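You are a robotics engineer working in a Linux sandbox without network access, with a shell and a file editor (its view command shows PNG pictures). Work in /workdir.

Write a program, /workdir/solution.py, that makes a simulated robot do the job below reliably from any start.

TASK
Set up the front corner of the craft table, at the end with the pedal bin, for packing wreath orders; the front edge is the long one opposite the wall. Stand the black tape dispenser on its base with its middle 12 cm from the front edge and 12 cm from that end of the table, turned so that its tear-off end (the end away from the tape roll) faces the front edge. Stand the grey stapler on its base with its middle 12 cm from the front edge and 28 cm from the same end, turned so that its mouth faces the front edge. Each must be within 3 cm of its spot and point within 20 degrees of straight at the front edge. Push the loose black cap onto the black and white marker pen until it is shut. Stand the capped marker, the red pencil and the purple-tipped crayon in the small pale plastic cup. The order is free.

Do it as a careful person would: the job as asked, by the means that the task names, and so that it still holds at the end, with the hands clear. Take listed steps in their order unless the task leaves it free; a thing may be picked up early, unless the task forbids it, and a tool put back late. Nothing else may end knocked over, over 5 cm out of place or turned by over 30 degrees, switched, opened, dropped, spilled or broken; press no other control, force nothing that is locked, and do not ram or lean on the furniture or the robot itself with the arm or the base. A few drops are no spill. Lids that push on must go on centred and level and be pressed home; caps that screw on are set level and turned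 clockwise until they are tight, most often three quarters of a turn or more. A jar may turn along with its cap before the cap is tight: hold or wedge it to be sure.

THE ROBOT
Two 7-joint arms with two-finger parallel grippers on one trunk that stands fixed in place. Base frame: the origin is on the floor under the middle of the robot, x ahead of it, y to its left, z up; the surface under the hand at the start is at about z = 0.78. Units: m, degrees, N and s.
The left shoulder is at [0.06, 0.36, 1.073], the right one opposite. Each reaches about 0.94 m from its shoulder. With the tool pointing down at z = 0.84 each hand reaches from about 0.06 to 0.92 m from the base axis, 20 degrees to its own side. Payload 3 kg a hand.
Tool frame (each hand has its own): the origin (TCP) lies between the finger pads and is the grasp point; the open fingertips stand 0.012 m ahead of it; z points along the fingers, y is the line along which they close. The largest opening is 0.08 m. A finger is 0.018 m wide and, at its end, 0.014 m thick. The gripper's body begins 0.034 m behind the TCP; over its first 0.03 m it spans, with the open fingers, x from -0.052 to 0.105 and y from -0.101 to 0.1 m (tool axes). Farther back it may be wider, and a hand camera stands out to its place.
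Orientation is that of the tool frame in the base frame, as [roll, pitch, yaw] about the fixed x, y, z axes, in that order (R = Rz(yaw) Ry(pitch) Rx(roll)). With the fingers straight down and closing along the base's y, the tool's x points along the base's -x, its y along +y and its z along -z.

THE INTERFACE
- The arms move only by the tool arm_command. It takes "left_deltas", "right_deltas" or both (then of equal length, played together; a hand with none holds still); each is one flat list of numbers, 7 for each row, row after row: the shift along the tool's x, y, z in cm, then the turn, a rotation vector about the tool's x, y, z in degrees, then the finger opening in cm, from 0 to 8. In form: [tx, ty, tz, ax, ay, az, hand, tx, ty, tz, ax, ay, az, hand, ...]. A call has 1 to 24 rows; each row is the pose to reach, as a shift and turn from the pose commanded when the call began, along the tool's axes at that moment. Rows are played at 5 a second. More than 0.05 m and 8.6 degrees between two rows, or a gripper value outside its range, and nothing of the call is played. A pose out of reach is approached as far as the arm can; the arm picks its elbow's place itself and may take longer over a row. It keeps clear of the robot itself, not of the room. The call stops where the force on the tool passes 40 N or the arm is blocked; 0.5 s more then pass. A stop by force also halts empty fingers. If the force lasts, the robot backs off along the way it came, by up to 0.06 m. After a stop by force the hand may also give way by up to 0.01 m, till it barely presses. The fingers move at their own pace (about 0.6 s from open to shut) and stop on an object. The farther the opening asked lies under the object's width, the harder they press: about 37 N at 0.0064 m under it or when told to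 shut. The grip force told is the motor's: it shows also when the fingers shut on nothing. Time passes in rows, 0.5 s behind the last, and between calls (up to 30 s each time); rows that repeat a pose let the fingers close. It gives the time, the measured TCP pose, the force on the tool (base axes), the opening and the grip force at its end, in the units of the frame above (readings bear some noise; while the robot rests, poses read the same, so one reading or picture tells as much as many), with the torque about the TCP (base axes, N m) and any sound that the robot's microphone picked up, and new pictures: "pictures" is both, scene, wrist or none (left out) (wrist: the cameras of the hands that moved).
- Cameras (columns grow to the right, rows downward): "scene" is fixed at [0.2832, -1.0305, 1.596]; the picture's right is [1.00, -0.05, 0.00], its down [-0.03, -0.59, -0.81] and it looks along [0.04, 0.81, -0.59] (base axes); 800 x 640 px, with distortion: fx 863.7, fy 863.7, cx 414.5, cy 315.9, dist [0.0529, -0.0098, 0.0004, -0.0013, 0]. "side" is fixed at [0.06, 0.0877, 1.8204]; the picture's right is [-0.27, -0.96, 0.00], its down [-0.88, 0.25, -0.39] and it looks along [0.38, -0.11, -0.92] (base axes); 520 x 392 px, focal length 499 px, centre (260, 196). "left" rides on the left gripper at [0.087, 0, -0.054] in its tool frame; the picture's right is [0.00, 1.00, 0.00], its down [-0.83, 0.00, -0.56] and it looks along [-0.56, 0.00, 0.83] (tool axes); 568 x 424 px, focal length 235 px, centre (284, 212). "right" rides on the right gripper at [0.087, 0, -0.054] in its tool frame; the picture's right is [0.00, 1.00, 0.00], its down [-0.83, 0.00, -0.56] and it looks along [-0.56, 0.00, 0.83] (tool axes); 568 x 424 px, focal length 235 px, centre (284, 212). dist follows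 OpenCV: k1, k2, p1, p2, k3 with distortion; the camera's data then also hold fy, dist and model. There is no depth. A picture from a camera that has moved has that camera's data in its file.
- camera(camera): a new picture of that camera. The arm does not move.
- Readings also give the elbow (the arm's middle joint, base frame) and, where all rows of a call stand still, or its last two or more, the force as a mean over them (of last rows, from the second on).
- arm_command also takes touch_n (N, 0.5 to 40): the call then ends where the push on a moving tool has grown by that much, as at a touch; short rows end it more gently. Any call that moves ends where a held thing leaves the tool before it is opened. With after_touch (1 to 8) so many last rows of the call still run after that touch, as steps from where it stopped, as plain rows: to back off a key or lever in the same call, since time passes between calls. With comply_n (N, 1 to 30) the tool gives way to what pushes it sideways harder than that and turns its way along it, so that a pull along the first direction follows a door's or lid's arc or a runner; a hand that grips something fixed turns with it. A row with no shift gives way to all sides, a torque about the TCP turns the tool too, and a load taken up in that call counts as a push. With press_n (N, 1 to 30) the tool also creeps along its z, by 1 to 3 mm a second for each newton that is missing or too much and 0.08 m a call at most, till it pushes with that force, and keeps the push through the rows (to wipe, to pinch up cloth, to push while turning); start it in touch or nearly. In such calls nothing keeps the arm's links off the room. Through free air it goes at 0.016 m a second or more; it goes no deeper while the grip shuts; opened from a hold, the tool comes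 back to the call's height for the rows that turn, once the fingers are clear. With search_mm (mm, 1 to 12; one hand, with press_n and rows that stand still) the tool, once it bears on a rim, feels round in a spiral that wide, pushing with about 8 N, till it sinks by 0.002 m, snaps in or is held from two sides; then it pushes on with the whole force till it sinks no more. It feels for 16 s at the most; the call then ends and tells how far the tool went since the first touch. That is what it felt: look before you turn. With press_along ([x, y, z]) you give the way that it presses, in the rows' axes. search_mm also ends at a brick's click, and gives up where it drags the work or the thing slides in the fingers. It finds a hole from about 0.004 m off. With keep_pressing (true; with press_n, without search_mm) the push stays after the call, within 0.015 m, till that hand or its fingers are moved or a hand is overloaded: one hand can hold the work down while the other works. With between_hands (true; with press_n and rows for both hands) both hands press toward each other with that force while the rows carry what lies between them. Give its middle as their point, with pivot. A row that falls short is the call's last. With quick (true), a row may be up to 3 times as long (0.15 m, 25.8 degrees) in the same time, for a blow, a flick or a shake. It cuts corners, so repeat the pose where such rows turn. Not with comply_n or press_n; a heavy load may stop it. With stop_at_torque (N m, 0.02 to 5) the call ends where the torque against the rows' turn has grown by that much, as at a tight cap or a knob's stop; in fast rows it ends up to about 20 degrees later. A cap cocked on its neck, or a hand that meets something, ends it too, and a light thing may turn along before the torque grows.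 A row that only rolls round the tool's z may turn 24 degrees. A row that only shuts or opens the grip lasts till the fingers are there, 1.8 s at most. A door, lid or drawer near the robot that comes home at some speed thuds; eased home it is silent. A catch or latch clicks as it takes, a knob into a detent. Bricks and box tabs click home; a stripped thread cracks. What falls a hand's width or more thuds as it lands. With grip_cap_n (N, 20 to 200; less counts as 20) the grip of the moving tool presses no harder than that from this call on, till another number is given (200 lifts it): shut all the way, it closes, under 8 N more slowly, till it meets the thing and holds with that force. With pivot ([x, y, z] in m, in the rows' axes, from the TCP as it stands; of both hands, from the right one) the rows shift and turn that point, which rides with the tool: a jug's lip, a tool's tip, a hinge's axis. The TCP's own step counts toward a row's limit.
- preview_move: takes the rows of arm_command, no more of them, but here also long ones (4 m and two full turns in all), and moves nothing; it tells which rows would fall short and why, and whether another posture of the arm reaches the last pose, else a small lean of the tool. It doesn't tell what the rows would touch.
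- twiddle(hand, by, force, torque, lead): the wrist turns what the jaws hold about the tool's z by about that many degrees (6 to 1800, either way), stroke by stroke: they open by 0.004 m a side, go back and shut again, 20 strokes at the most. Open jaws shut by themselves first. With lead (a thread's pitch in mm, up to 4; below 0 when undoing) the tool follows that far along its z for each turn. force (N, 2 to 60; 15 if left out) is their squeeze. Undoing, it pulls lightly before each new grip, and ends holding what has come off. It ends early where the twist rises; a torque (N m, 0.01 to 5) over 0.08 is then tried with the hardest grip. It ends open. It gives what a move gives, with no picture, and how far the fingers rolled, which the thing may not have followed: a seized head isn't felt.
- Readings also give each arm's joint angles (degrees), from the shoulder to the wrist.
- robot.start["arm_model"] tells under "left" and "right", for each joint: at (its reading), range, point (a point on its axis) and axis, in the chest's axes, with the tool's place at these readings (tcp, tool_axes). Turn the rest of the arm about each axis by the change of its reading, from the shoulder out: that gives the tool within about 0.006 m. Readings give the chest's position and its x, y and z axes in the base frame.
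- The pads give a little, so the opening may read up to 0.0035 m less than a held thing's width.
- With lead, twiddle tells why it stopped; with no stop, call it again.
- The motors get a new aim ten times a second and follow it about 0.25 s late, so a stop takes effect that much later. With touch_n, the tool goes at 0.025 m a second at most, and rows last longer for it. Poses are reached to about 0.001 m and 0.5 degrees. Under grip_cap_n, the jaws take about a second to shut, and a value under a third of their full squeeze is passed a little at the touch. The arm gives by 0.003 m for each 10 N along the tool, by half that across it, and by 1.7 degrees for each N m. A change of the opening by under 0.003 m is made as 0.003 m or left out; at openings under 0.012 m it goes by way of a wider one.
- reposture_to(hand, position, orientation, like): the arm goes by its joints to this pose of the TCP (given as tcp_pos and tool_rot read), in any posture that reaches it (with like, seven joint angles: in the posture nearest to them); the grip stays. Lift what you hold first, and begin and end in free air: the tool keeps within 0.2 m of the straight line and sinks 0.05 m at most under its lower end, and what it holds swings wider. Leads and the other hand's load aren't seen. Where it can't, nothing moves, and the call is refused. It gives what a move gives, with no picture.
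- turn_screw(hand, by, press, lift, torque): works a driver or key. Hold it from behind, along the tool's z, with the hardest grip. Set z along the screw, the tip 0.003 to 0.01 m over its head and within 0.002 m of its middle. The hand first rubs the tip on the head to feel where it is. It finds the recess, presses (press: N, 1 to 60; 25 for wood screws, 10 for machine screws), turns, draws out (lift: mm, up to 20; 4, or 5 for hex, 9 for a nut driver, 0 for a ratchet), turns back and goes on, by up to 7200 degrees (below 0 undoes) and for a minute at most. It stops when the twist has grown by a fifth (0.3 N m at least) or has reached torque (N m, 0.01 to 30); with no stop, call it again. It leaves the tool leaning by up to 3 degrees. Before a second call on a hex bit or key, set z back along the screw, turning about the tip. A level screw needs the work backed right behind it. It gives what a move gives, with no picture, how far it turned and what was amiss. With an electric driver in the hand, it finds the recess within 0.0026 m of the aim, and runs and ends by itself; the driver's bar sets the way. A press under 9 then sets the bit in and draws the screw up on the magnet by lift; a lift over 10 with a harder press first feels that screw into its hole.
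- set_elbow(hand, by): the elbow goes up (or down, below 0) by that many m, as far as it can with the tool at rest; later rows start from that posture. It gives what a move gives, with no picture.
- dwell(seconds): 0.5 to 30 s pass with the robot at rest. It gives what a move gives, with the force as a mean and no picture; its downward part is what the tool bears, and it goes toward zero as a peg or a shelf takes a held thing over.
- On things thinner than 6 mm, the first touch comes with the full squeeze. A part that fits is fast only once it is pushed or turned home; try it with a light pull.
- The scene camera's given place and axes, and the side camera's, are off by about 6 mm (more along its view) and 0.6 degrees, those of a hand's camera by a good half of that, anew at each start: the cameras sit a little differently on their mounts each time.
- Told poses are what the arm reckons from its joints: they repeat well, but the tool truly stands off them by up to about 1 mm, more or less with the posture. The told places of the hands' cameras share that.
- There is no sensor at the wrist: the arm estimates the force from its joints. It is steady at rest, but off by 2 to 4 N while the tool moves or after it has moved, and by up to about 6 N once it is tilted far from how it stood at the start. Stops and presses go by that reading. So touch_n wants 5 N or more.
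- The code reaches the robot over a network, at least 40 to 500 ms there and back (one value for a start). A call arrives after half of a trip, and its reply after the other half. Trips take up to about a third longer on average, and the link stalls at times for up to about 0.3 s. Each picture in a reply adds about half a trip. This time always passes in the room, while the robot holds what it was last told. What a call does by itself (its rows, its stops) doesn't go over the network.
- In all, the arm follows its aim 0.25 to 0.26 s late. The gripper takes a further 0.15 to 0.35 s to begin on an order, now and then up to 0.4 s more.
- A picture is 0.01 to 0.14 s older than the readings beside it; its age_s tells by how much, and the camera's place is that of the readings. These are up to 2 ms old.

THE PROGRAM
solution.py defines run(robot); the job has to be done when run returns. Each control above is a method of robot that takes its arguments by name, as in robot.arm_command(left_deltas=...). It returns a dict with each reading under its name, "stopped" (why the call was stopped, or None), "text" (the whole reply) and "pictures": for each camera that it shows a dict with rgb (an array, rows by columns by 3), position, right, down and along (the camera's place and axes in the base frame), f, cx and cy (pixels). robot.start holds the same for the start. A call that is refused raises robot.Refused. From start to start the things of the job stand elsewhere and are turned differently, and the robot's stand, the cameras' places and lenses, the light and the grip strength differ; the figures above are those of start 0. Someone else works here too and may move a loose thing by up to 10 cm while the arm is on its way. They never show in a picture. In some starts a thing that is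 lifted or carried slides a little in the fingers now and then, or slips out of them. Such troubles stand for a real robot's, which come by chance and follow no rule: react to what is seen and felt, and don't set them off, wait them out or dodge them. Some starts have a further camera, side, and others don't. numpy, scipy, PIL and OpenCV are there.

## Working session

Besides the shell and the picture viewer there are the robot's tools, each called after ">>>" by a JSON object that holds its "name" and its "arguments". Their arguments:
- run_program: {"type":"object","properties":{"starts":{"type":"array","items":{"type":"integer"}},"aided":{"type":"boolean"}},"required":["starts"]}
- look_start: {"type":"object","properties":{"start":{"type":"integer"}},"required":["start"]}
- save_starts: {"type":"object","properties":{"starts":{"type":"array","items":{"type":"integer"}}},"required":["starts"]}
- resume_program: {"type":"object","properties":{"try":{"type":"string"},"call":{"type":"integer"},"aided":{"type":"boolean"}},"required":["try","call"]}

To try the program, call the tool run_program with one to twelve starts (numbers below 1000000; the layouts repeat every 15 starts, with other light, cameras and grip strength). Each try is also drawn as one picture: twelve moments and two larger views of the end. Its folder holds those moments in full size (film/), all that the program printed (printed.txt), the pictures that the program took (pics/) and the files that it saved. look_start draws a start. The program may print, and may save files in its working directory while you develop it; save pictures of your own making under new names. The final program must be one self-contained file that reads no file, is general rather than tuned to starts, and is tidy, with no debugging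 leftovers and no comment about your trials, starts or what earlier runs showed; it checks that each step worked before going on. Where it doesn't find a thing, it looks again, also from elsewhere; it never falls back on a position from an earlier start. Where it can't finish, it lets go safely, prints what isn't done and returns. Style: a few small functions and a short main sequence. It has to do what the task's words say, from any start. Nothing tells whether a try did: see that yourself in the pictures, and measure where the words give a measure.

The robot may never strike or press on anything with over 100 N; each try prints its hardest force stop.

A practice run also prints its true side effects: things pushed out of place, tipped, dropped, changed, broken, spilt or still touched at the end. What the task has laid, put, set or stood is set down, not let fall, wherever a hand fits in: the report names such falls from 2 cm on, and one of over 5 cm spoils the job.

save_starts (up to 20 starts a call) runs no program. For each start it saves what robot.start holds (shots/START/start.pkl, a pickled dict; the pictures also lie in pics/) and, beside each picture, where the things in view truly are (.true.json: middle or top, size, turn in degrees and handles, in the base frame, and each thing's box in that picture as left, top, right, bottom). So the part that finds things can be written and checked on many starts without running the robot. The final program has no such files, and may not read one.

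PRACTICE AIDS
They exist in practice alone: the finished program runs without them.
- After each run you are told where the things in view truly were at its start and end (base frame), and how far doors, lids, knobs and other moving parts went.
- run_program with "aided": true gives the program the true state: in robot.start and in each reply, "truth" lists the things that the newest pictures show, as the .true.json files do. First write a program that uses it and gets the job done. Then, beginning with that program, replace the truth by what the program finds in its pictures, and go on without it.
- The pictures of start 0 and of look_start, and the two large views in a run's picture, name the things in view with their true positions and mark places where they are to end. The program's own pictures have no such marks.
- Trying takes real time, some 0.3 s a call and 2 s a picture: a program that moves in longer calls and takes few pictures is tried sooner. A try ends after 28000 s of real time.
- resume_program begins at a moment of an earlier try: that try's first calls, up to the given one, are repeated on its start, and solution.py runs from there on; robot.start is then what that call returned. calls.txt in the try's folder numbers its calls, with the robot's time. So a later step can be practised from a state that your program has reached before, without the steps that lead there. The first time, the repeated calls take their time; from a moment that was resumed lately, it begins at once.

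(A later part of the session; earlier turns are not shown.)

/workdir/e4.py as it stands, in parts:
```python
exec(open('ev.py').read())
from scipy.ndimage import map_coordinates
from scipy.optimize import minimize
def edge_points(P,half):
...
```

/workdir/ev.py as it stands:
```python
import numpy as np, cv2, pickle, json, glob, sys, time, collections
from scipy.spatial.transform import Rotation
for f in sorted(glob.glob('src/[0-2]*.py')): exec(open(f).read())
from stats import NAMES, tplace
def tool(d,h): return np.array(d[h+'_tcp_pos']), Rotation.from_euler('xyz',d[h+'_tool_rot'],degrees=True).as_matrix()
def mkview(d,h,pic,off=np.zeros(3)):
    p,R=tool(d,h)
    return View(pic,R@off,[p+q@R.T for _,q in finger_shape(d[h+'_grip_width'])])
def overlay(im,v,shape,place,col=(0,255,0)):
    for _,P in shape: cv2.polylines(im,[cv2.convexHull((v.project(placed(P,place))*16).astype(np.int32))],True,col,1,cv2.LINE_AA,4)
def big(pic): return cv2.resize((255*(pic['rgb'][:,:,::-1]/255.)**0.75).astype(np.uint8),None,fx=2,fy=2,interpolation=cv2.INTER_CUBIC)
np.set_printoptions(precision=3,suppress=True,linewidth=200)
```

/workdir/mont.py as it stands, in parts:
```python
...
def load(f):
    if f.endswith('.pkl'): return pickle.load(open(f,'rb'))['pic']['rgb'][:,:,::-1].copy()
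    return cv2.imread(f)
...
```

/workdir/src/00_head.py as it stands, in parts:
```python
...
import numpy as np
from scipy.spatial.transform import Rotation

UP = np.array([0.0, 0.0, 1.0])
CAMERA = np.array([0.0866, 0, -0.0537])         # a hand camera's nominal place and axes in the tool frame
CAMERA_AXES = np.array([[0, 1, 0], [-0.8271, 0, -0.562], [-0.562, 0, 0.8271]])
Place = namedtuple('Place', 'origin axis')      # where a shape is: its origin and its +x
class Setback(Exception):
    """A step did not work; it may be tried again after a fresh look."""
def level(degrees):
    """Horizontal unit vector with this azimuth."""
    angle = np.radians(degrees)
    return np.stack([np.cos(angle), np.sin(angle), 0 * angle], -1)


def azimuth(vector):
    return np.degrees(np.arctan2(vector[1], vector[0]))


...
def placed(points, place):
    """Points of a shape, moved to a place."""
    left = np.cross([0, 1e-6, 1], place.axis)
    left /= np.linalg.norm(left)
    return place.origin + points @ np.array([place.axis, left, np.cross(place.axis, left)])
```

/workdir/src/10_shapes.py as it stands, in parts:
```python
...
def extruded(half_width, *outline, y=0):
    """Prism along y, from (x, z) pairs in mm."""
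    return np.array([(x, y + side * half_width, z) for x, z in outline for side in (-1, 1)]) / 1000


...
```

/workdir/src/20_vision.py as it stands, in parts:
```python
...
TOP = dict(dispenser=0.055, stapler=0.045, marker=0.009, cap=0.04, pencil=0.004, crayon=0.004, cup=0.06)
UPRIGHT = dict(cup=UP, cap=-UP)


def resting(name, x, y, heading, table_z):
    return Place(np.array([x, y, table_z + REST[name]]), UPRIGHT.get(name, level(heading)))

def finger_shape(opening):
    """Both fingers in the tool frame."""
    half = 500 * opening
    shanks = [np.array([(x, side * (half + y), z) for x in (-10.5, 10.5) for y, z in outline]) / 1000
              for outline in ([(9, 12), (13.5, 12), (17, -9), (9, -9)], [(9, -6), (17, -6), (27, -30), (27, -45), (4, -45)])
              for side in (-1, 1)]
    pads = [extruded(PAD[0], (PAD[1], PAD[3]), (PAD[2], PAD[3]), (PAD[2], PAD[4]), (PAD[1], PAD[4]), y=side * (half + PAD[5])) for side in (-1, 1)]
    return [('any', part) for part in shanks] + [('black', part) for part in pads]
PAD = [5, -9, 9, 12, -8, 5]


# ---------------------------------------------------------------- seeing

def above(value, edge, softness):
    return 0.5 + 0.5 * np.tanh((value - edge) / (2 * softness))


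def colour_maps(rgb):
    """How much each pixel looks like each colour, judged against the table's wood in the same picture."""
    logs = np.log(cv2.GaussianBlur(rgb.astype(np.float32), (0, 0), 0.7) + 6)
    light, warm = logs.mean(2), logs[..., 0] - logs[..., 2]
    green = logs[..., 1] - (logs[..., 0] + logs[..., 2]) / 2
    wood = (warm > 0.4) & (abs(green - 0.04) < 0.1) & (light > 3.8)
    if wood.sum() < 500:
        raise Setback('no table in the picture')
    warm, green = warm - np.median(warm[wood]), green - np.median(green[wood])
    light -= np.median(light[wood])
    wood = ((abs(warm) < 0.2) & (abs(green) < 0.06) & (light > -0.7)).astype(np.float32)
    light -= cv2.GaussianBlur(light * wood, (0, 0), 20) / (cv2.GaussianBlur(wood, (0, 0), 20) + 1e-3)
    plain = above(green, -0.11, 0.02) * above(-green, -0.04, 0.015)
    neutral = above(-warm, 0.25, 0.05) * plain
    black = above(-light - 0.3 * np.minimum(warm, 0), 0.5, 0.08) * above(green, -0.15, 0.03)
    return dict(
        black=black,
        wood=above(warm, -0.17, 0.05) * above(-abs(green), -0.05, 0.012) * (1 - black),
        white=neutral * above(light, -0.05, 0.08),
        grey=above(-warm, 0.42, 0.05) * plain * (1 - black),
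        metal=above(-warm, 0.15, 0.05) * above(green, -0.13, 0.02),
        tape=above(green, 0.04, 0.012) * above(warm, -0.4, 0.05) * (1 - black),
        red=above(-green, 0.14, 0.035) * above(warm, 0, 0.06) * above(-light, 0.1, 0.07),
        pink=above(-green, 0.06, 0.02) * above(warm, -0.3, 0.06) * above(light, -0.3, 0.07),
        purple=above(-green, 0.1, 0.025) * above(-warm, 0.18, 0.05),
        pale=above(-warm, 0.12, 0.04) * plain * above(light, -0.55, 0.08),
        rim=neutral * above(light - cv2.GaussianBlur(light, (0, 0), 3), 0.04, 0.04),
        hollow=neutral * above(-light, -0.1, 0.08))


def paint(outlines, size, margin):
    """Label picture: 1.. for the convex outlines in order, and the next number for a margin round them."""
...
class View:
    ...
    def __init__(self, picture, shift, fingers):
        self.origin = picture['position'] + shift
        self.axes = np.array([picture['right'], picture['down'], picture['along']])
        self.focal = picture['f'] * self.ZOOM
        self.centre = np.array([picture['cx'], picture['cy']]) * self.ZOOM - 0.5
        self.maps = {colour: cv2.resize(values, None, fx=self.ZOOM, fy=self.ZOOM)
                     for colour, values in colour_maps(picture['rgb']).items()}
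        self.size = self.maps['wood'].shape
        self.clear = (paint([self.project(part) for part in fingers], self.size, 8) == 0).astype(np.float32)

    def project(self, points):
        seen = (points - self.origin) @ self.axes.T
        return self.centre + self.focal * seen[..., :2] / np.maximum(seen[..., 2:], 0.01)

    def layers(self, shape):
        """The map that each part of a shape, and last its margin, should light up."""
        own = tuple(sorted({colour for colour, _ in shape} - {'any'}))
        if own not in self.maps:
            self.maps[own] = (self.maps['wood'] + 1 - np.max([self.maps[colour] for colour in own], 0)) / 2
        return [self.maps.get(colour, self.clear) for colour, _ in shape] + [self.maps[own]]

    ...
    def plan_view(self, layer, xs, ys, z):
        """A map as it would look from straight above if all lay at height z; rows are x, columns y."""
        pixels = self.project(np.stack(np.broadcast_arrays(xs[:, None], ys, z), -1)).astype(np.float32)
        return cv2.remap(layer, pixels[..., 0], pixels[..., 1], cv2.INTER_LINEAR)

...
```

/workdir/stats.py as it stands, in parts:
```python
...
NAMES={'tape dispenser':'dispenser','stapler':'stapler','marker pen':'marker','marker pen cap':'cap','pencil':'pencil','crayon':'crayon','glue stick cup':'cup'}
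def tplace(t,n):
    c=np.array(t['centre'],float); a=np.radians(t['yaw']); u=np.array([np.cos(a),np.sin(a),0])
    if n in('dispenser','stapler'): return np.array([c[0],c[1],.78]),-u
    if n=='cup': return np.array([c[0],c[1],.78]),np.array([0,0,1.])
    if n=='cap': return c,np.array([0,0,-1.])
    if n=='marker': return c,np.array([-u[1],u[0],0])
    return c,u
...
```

View /workdir/v/a.png

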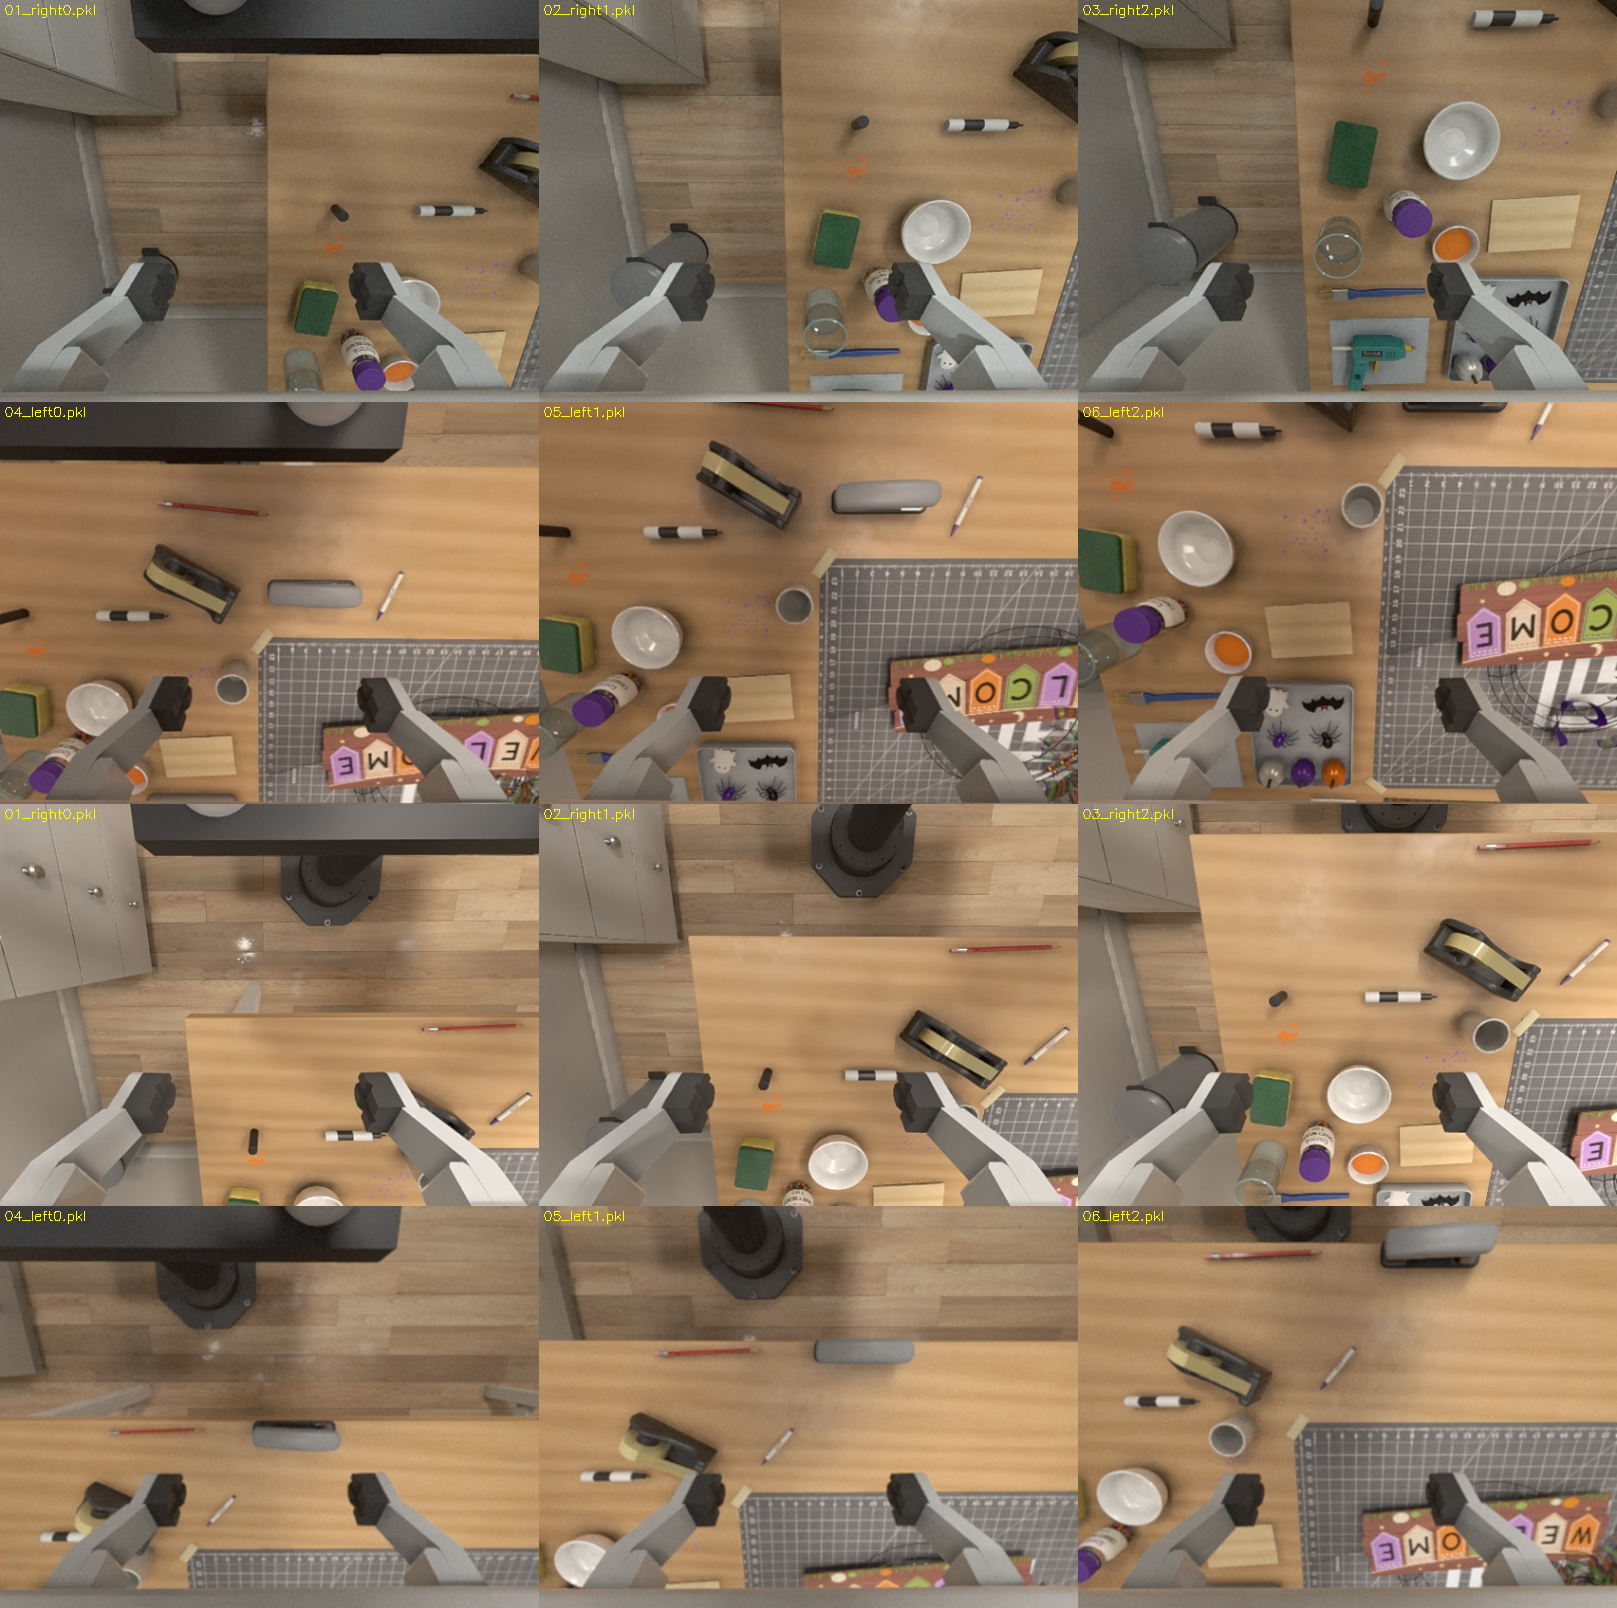

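```bash
cd /workdir; python3 - <<'E'
p='/workdir/src/20_vision.py'; s=open(p).read()
a=s.index('def finger_shape'); b=s.index('# ---------------------------------------------------------------- seeing')
s=s[:a]+'''def finger_shape(opening):
    """The fingers and the gripper's body in the tool frame, as far as the hand's camera sees them."""
    profiles = ([(0, 12), (14, 12), (15, -6), (0, -6)], [(9, -6), (17, -6), (27, -30), (27, -45), (4, -45)])
    fingers = [np.array([(x, side * (500 * opening + y), z) for x in (-11, 10) for y, z in profile]) / 1000
               for profile in profiles for side in (-1, 1)]
    return fingers + [extruded(100, (18, -34), (18, -50))]


'''+s[b:]
s=s.replace('''    wood = (warm > 0.4) & (abs(green - 0.04) < 0.1) & (light > 3.8)
    if wood.sum() < 500:
        raise Setback('no table in the picture')
''','''    wood = (warm > 0.4) & (abs(green - 0.04) < 0.1) & (light > 3.8)
    if wood.sum() < 500:
        raise Setback('no table in the picture')
    wood &= warm > np.percentile(warm[wood], 85) - 0.15        # the floor's wood is duller
''')
s=s.replace('''    return dict(
        black=black,''','''    return dict(
        light=light, warm=warm, black=black,''')
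s+='''

def camera_shift(pictures, opening):
    """How far a hand's camera sits off its nominal place (tool frame), judged by the outline of the finger pads."""
    light = np.median([np.log(picture['rgb'].mean(2) + 6) for picture in pictures], 0)
    light = cv2.GaussianBlur(light, (0, 0), 0.8)
    outline = np.array(PAD_OUTLINE) / 1000 + [0, opening / 2, 0]
    line = np.vstack([np.linspace(a, b, 12)[2:-2] for a, b in zip(outline, outline[1:])])
    ahead = np.repeat(np.diff(outline, axis=0), 8, 0) / 100
    line, ahead = np.vstack([line, line * [1, -1, 1]]), np.vstack([ahead, ahead * [-1, 1, -1]])

    def pixels(points):
        seen = (points - CAMERA) @ CAMERA_AXES.T
        return pictures[0]['f'] * seen[..., 1::-1] / seen[..., 2:] + [pictures[0]['cy'] - 0.5, pictures[0]['cx'] - 0.5]
    outward = (pixels(line + ahead) - pixels(line))[:, ::-1] * [-1, 1]
    outward /= np.linalg.norm(outward, axis=1, keepdims=True)
    best = np.zeros(3)
    for step, gap in ((0.0015, 2.5), (0.0005, 1.5), (0.0001, 1)):
        shifts = best + step * np.array(list(product(range(-8, 9), repeat=3)))
        outside, inside = (map_coordinates(light, (pixels(line - shifts[:, None]) + way * gap * outward).T, order=1)
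                           for way in (1, -1))
        best = shifts[np.tanh(2 * (outside - inside)).mean(0).argmax()]
    return best


def find_corner(views, table_z, cell=0.003):
    """The table's front corner at the bin's end (the right one, facing the wall), with the way to the wall as axis."""
    xs, ys = np.arange(0, 1.1, cell), np.arange(-0.9, 0.4, cell)
    seen = [cv2.erode(view.plan_view(view.clear, xs, ys, table_z), np.ones((5, 5))) for view in views]
    plans = [view.plan_view(view.maps['warm'], xs, ys, table_z) for view in views]
    rises = [sum(mask * np.tanh(12 * np.gradient(plan, axis=axis)) for plan, mask in zip(plans, seen)) / (sum(seen) + 0.5)
             for axis in (0, 1)]
    found = []
    for heading in np.arange(-20, 20.1, 1.0):
        edges = []
        for rise, way in zip(rises, (heading + 90, heading)):
            ray = cv2.line(np.zeros((241, 241), np.float32), (120, 120), tuple(np.rint(120 + 120 * level(way)[1::-1]).astype(int)), 1)
            edges.append(cv2.filter2D(np.float32(rise), -1, ray / ray.sum(), borderType=cv2.BORDER_CONSTANT).clip(0))
        strength = np.sqrt(edges[0] * edges[1])
        i, j = np.unravel_index(strength.argmax(), strength.shape)
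        found.append((strength[i, j], xs[i], ys[j], heading))
    strength, x, y, heading = max(found)
    return strength, Place(np.array([x, y, table_z]), level(heading))


def relief(first, second, table_z, cell=0.002):
    """Points in space that two neighbouring views agree on."""
    xs, ys = (np.arange(middle - 0.3, middle + 0.3, cell) for middle in (first.origin + second.origin)[:2] / 2)
    plans = [np.uint8((150 + 70 * view.plan_view(view.maps['light'] + 0.5 * view.maps['warm'], xs, ys, table_z)).clip(0, 255))
             for view in (first, second)]
    masks = [cv2.erode(view.plan_view(view.clear, xs, ys, table_z), np.ones((15, 15))) > 0.9 for view in (first, second)]
    a = cv2.goodFeaturesToTrack(plans[0], 1500, 0.01, 3, mask=np.uint8(masks[0] & masks[1]))
    b = cv2.calcOpticalFlowPyrLK(*plans, a, None, winSize=(13, 13), maxLevel=3)[0]
    back = cv2.calcOpticalFlowPyrLK(*plans[::-1], b, None, winSize=(13, 13), maxLevel=3)[0]
    steady = np.linalg.norm(back - a, axis=2)[:, 0] < 0.5
    rays = [np.c_[[xs[0], ys[0]] + cell * spots[steady, 0, ::-1], np.full(steady.sum(), table_z)] - view.origin
            for spots, view in ((a, first), (b, second))]
    normal, base = np.cross(*rays), second.origin - first.origin
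    size = np.linalg.norm(normal, axis=1)
    points = first.origin + rays[0] * (np.sum(np.cross(base, rays[1]) * normal, 1) / size ** 2)[:, None]
    return points[abs(normal @ base) / size < 0.002]
'''
s=s.replace("UPRIGHT = dict(cup=UP, cap=-UP)\n","""UPRIGHT = dict(cup=UP, cap=-UP)
# The edges of a finger's black pad that the hand's camera sees, in mm; y counts from the pad's face.
PAD_OUTLINE = [(8.1, 0.9, 10.5), (8.1, 9.9, 10.5), (8.1, 10, -3.6), (-11.4, 10, -3.6), (-11.4, 2, -3.6)]
""")
open(p,'w').write(s)
p='/workdir/src/00_head.py'; s=open(p).read()
s=s.replace("from scipy.spatial","from scipy.ndimage import map_coordinates\nfrom scipy.spatial")
open(p,'w').write(s)
p='/workdir/ev.py'; s=open(p).read()
s=s.replace("for _,q in finger_shape","for q in finger_shape").replace("src/[0-2]*.py","src/[0-8]*.py")
s+='''
def survey_data(s):
    fs=sorted(glob.glob(f'runs/00[89]_start{s}/0*.pkl')); D=[pickle.load(open(f,'rb')) for f in fs]
    sh={h:camera_shift([d['pic'] for d in D if d['cam']==h],0.08) for h in('left','right')}
    T={t['name']:t for d in D for t in d['truth']}
    return D,sh,[mkview(d,d['cam'],d['pic'],sh[d['cam']]) for d in D],T
'''
open(p,'w').write(s)
E
cat > e7.py <<'E'
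exec(open('ev.py').read())
ims=[]
for s in range(15):
    t0=time.time(); D,sh,V,T=survey_data(s); t1=time.time()
    st,c=find_corner(V,0.78); t2=time.time()
    P=np.vstack([relief(V[i],V[j],0.78) for i,j in((0,1),(1,2),(3,4),(4,5))])
    tc=np.array(T['craft table right corner']['top'])-[.13,.22,0]
    low=abs(P[:,2]-.78)<0.02
    print(s,sh['left']*1000,sh['right']*1000,round(st,2),(c.origin-tc)*1000,round(azimuth(c.axis),1),len(P),np.median(P[low,2]).round(4),np.round([t1-t0,t2-t1,time.time()-t2],1))
    if s<6:
        xs,ys=np.arange(.15,1,.002),np.arange(-.5,.55,.002)
        pl=[v.plan_view(big(d['pic']),xs,ys,.78) for v,d in zip(V,D)]
        im=np.where((ys<0)[None,:,None],pl[2],pl[5]).copy(); im[:160]=np.where((ys<0)[None,:,None],pl[0],pl[3])[:160]
        for p in P:
            h=p[2]-.78
            if h>0.02: cv2.circle(im,(int((p[1]+.5)/.002),int((p[0]-.15)/.002)),2,(0,255,0) if h<.045 else (255,255,0) if h<.07 else (255,0,0) if h<.1 else (0,0,255),-1)
        ims.append(im)
cv2.imwrite('v/a.png',np.vstack([np.hstack(ims[:3]),np.hstack(ims[3:])]))
E
python3 e7.py
```

```text
0 [-0.5 -0.2  1.8] [-2.6  0.9  3.2] 0.53 [-70.  -1.   0.] 0.0 246 0.782 [0.8 0.7 0.1]
1 [-1.   2.5  2.4] [-1.4  4.1 -1.4] 0.47 [-70.   1.   0.] 0.0 269 0.7821 [0.8 0.7 0.1]
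2 [-0.9 -0.7  0.6] [ 2.2  0.2 -0.3] 0.49 [ 0. -1.  0.] 0.0 151 0.7842 [0.5 0.7 0.1]
3 [ 1.5  0.7 -0.3] [-1.2 -2.7  2.4] 0.54 [-3.  0.  0.] 0.0 309 0.7818 [0.5 0.7 0.1]
4 [ 5.2 -2.5  0.4] [-3.8  3.3  1. ] 0.54 [-20.  -5.   0.] 0.0 361 0.7834 [0.5 0.7 0.1]
5 [ 4.2  0.1 -6.1] [ 1.   1.7 -1.4] 0.57 [-20.  -2.   0.] 0.0 374 0.7825 [0.5 0.8 0.1]
6 [-0.2  0.1  0.1] [ 0.6 -6.6 -0.1] 0.52 [-73.   1.   0.] 0.0 105 0.7829 [0.6 0.9 0.1]
7 [-1.7 -0.4 -0.1] [-2.1  0.6  2.8] 0.49 [-120.   -6.    0.] 1.0 225 0.7793 [0.6 0.8 0.1]
8 [-5.4  0.1  4.9] [ 4.2  2.4 -7.5] 0.53 [-4. -2.  0.] 0.0 285 0.7825 [0.6 0.8 0.1]
9 [-0.4  0.2  5. ] [0.6 4.  3.4] 0.54 [-3.  3.  0.] 0.0 116 0.7818 [0.5 0.8 0.1]
10 [-2.  -2.3  4.8] [-1.8  0.3 -1.2] 0.53 [-3.  3.  0.] 0.0 142 0.7834 [0.6 0.8 0.1]
11 [ 3.4 -0.8 -6.6] [ 0.7  2.2 -8.3] 0.51 [-6.  0.  0.] 0.0 104 0.7834 [0.6 0.8 0.1]
12 [ 4.7  1.3 -3.7] [-4.4  2.   4.5] 0.43 [-6. -2.  0.] 0.0 61 0.7849 [0.6 0.8 0.1]
13 [-2.4  1.4  0.9] [ 4.1  2.8 -2.9] 0.49 [-3. -2.  0.] 0.0 230 0.7817 [0.6 0.8 0.1]
14 [-4.8 -2.4  5.3] [-3.9  0.3  2.6] 0.48 [-1. -2.  0.] 0.0 301 0.7816 [0.6 0.8 0.1]
```

View /workdir/v/a.png

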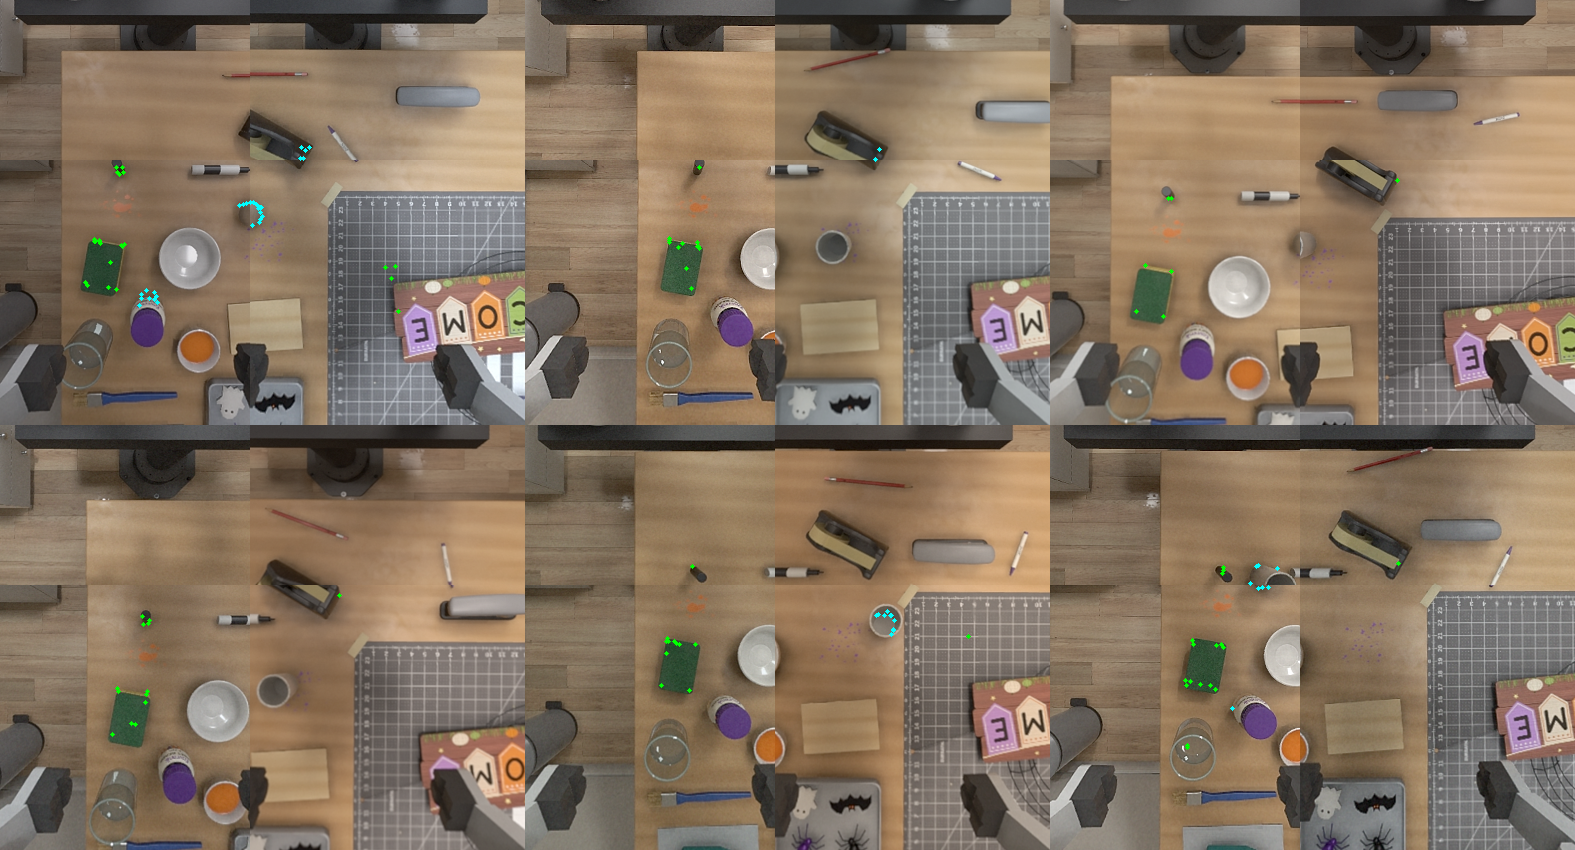

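```bash
cd /workdir; python3 - <<'E'
p='/workdir/src/20_vision.py'; s=open(p).read()
a=s.index('def relief')
s=s[:a]+'''def carve(views, known, xs, ys, table_z):
    """Heights that other things may have: as high as no view sees the table or the mat through that point."""
    solid = []
    for view in views:
        light, grey = (cv2.GaussianBlur(view.maps[key], (0, 0), 5) for key in ('light', 'grey'))
        flat = (view.maps['wood'] > 0.5) | ((grey > 0.6) & (light < -0.1)) | view.covered(known, 14)
        solid.append(np.where(view.clear > 0, 1 - 9 * flat, 0).astype(np.float32))
    heights, standing = np.zeros((len(xs), len(ys)), np.float32), True
    for height in np.arange(0.01, 0.095, 0.01):
        standing &= sum(view.plan_view(layer, xs, ys, table_z + height) for view, layer in zip(views, solid)) > 1.5
        heights[standing] = height
    return cv2.morphologyEx(heights, cv2.MORPH_OPEN, np.ones((5, 5)))
'''
s=s.replace('''    rises = [sum(mask * np.tanh(12 * np.gradient(plan, axis=axis)) for plan, mask in zip(plans, seen)) / (sum(seen) + 0.5)
             for axis in (0, 1)]''','''    rises = [sum(mask * np.tanh(12 * np.gradient(plan, axis=axis)) * above(np.roll(plan, -2, axis), -0.13, 0.02)
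                 for plan, mask in zip(plans, seen)) / (sum(seen) + 0.5) for axis in (0, 1)]''')
s=s.replace('''    def layers(self, shape):''','''    def covered(self, solids, margin):
        """The pixels that these convex point sets cover, with a margin."""
        return paint([self.project(points) for points in solids], self.size, margin) > 0

    def layers(self, shape):''')
s=s.replace("(paint([self.project(part) for part in fingers], self.size, 8) == 0).astype(np.float32)","np.float32(~self.covered(fingers, 8))")
open(p,'w').write(s)
E
cat > e7.py <<'E'
exec(open('ev.py').read())
ims=[]
for s in range(15):
    D,sh,V,T=survey_data(s)
    st,c=find_corner(V,0.78); t2=time.time()
    tc=np.array(T['craft table right corner']['top'])-[.13,.22,0]
    print(s,round(st,2),(c.origin-tc)*1000,round(azimuth(c.axis),1))
    if s in(0,3,5,6,12,13):
        xs,ys=np.arange(.15,1,.002),np.arange(-.5,.55,.002)
        known=[placed(p,Place(*tplace(T[tn],n))) for tn,n in NAMES.items() for _,p in SHAPES[n]]
        H=carve(V,known,xs,ys,.78)
        pl=[v.plan_view(big(d['pic']),xs,ys,.78) for v,d in zip(V,D)]
        im=np.where((ys<0)[None,:,None],pl[2],pl[5]).copy(); im[:160]=np.where((ys<0)[None,:,None],pl[0],pl[3])[:160]
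        col=cv2.applyColorMap(np.uint8(H/0.09*255),cv2.COLORMAP_JET); im[H>0]=(0.4*im+0.6*col)[H>0]
        ims.append(im)
cv2.imwrite('v/a.png',np.vstack([np.hstack(ims[:3]),np.hstack(ims[3:])]))
E
python3 e7.py
```

```text
0 0.5 [-4. -1.  0.] 0.0
1 0.44 [-1.  1.  0.] 0.0
2 0.45 [ 0. -1.  0.] 0.0
3 0.49 [-3.  0.  0.] 0.0
4 0.35 [712.  -5.   0.] 3.0
5 0.35 [709.  -5.   0.] 2.0
6 0.44 [-4.  1.  0.] 0.0
7 0.46 [-6. -3.  0.] 0.0
8 0.52 [-4. -2.  0.] 0.0
9 0.52 [-3.  3.  0.] 0.0
10 0.51 [-3.  3.  0.] 0.0
11 0.5 [-6.  0.  0.] 0.0
12 0.43 [-6. -2.  0.] 0.0
13 0.47 [-3. -2.  0.] 0.0
14 0.45 [-1. -2.  0.] 0.0
```

View /workdir/v/a.png

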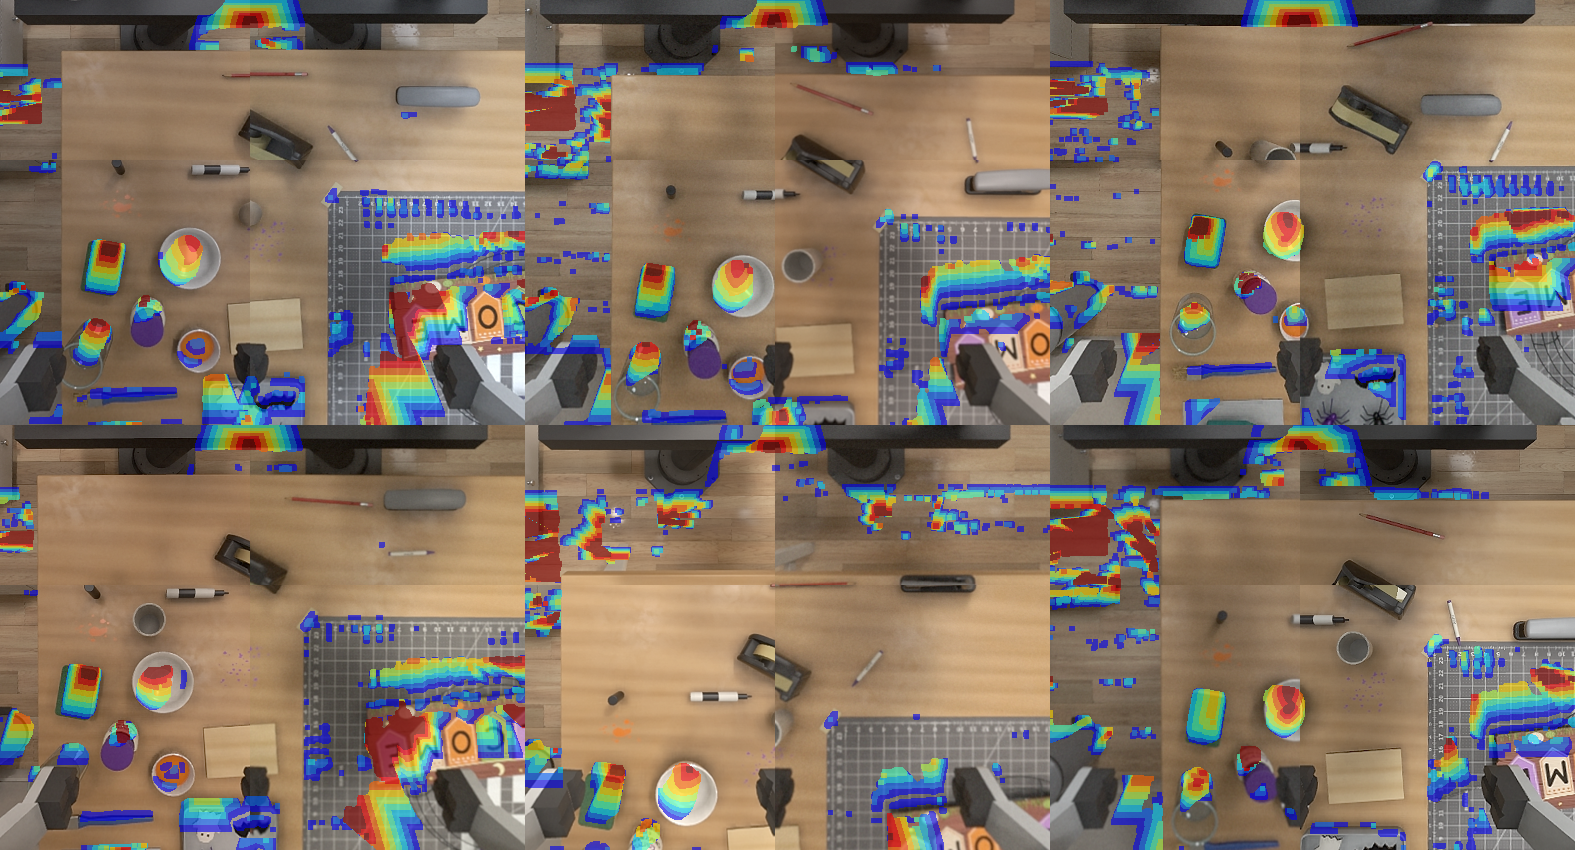

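```bash
cd /workdir; cat > e8.py <<'E'
exec(open('ev.py').read())
B=[];M=[]
for s in range(15):
    D,sh,V,T=survey_data(s); tc=np.array(T['craft table right corner']['top'])-[.13,.22,0]
    for v in V:
        L=cv2.erode(v.maps['light'],np.ones((11,11))); G=cv2.GaussianBlur(v.maps['grey'],(0,0),5)
        for out,xs,ys,z in((B,np.arange(.385,.435,.003),np.arange(.225,.275,.003),.81),(M,np.arange(.3,.41,.003),np.arange(.54,.8,.003),.78)):
            m=v.plan_view(v.clear,xs+tc[0],ys+tc[1],z)>0.9
            if m.mean()>0.5: out.append(np.r_[np.percentile(v.plan_view(L,xs+tc[0],ys+tc[1],z)[m],[10,50,90]),np.percentile(v.plan_view(G,xs+tc[0],ys+tc[1],z)[m],[10])])
    if s in(4,5):
        xs=np.arange(.17,.23,.003)
        for v in (V[0],V[3]): print(v.plan_view(v.maps['warm'],xs,np.arange(-.2,0,.01),.78).mean(1).round(2),'\n',v.plan_view(v.maps['light'],xs,np.arange(-.2,0,.01),.78).mean(1).round(2))
print(np.percentile(B,[0,10,50,90,100],axis=0).T); print(np.percentile(M,[0,10,50,90,100],axis=0).T)
E
python3 e8.py
```

```text
[-0.61 -0.61 -0.61 -0.58 -0.31 -0.17 -0.16 -0.16 -0.17 -0.12  0.05 -0.1  -0.12 -0.13 -0.13 -0.13 -0.12 -0.13 -0.12 -0.11] 
 [-0.47 -0.49 -0.49 -0.62 -1.8  -1.93 -1.94 -1.9  -1.9  -1.91 -1.2  -0.1   0.05  0.05  0.06  0.07  0.07  0.08  0.07  0.05]
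[-0.35 -0.35 -0.34 -0.19 -0.12 -0.13 -0.14 -0.13 -0.06 -0.18 -0.09  0.01  0.02  0.02  0.02  0.02  0.01  0.01  0.01  0.02] 
 [-0.52 -0.53 -0.56 -0.85 -0.96 -0.98 -0.96 -0.97 -0.95 -0.29 -0.06 -0.01 -0.    0.    0.01  0.01  0.03  0.03  0.03  0.02]
[-0.6  -0.6  -0.6  -0.43 -0.17 -0.16 -0.19 -0.17 -0.17  0.   -0.01 -0.08 -0.11 -0.11 -0.11 -0.11 -0.11 -0.1  -0.1  -0.1 ] 
 [-0.52 -0.53 -0.54 -1.41 -1.91 -1.91 -1.86 -1.86 -1.87 -1.85 -0.76 -0.02  0.04  0.04  0.05  0.06  0.06  0.06  0.06  0.04]
[-0.36 -0.36 -0.35 -0.23 -0.15 -0.13 -0.13 -0.15 -0.13 -0.17 -0.15 -0.    0.03  0.02  0.02  0.02  0.01  0.01  0.01  0.01] 
 [-0.51 -0.52 -0.53 -0.82 -0.92 -0.92 -0.92 -0.95 -1.   -0.49 -0.06 -0.01 -0.01  0.    0.01  0.01  0.02  0.03  0.03  0.03]
[[0.229 0.268 0.458 0.612 0.652]
 [0.423 0.513 0.64  0.688 0.728]
 [0.59  0.663 0.721 0.784 0.803]
 [0.809 0.83  0.874 0.894 0.911]]
[[-0.667 -0.527 -0.421 -0.376 -0.334]
 [-0.591 -0.426 -0.35  -0.309 -0.19 ]
 [-0.301 -0.21  -0.095  0.06   0.105]
 [ 0.108  0.268  0.432  0.524  0.639]]
```

```bash
cd /workdir; python3 - <<'E'
p='/workdir/src/20_vision.py'; s=open(p).read()
a=s.index('def find_corner')
s=s[:a]+'''def find_corner(views, table_z, cell=0.003):
    """The table's front corner at the bin's end (the right one, facing the wall), with the way to the wall as axis."""
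    xs, ys = np.arange(0, 1.1, cell), np.arange(-0.9, 0.4, cell)
    rises, seen = 0, 0.5
    for view in views:
        mask, glow, wood = (view.plan_view(layer, xs, ys, table_z)
                            for layer in (view.clear, view.maps['glow'], view.maps['wood']))
        mask = cv2.erode(mask, np.ones((5, 5)))
        rises += mask * [np.tanh(10 * np.gradient(glow, axis=axis)) * np.roll(wood, -2, axis) for axis in (0, 1)]
        seen += mask

    def edge(axis, heading, cells):
        ray = np.zeros((2 * cells + 1,) * 2, np.float32)
        cv2.line(ray, (cells, cells), np.rint(cells + cells * level(heading)[1::-1]).astype(int), 1)
        return cv2.filter2D(rises[axis] / seen, -1, ray / ray.sum(), borderType=cv2.BORDER_CONSTANT).clip(0)
    found = []
    for heading in np.arange(-20.0, 21):
        strength = (edge(0, heading + 90, 120) ** 2 * edge(1, heading, 120) * edge(1, heading, 12)) ** 0.25
        i, j = np.unravel_index(strength.argmax(), strength.shape)
        found.append((strength[i, j], xs[i], ys[j], heading))
    strength, x, y, heading = max(found)
    return strength, Place(np.array([x, y, table_z]), level(heading))


def carve(views, known, xs, ys, table_z):
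    """Heights that other things may have: as high as no view sees the table or the mat through that point."""
    votes = [view.clear * np.where((view.maps['flat'] > 0.5) | view.covered(known, 14), np.float32(-9), 1) for view in views]
    heights, standing = np.zeros((len(xs), len(ys)), np.float32), True
    for height in np.arange(0.01, 0.095, 0.01):
        standing &= sum(view.plan_view(vote, xs, ys, table_z + height) for view, vote in zip(views, votes)) > 1.5
        heights[standing] = height
    return cv2.morphologyEx(heights, cv2.MORPH_OPEN, np.ones((7, 7)))
'''
s=s.replace('''    return dict(
        light=light, warm=warm, black=black,
        wood=above(warm, -0.17, 0.05) * above(-abs(green), -0.05, 0.012) * (1 - black),
''','''    wood = above(warm, -0.17, 0.05) * above(-abs(green), -0.05, 0.012) * (1 - black)
    return dict(
        black=black, wood=wood, glow=warm + light / 2,
        flat=np.maximum(wood, plain * above(-warm, 0, 0.05) * (cv2.erode(light, np.ones((5, 5))) < 0.15)),
''')
open(p,'w').write(s)
E
python3 e7.py
```

```text
0 0.53 [-1.  2.  0.] 0.0
1 0.54 [2. 4. 0.] 0.0
2 0.53 [3. 2. 0.] 0.0
3 0.51 [0. 3. 0.] 0.0
4 0.54 [ 1. -2.  0.] 0.0
5 0.56 [-2.  1.  0.] 0.0
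6 0.48 [-1.  4.  0.] 0.0
7 0.52 [ 0. -3.  0.] 1.0
8 0.53 [-1.  1.  0.] 0.0
9 0.57 [0. 3. 0.] 0.0
10 0.57 [0. 3. 0.] 0.0
11 0.55 [-3.  0.  0.] 0.0
12 0.54 [0. 1. 0.] 0.0
13 0.56 [0. 1. 0.] 0.0
14 0.49 [-1.  1.  0.] 0.0
```

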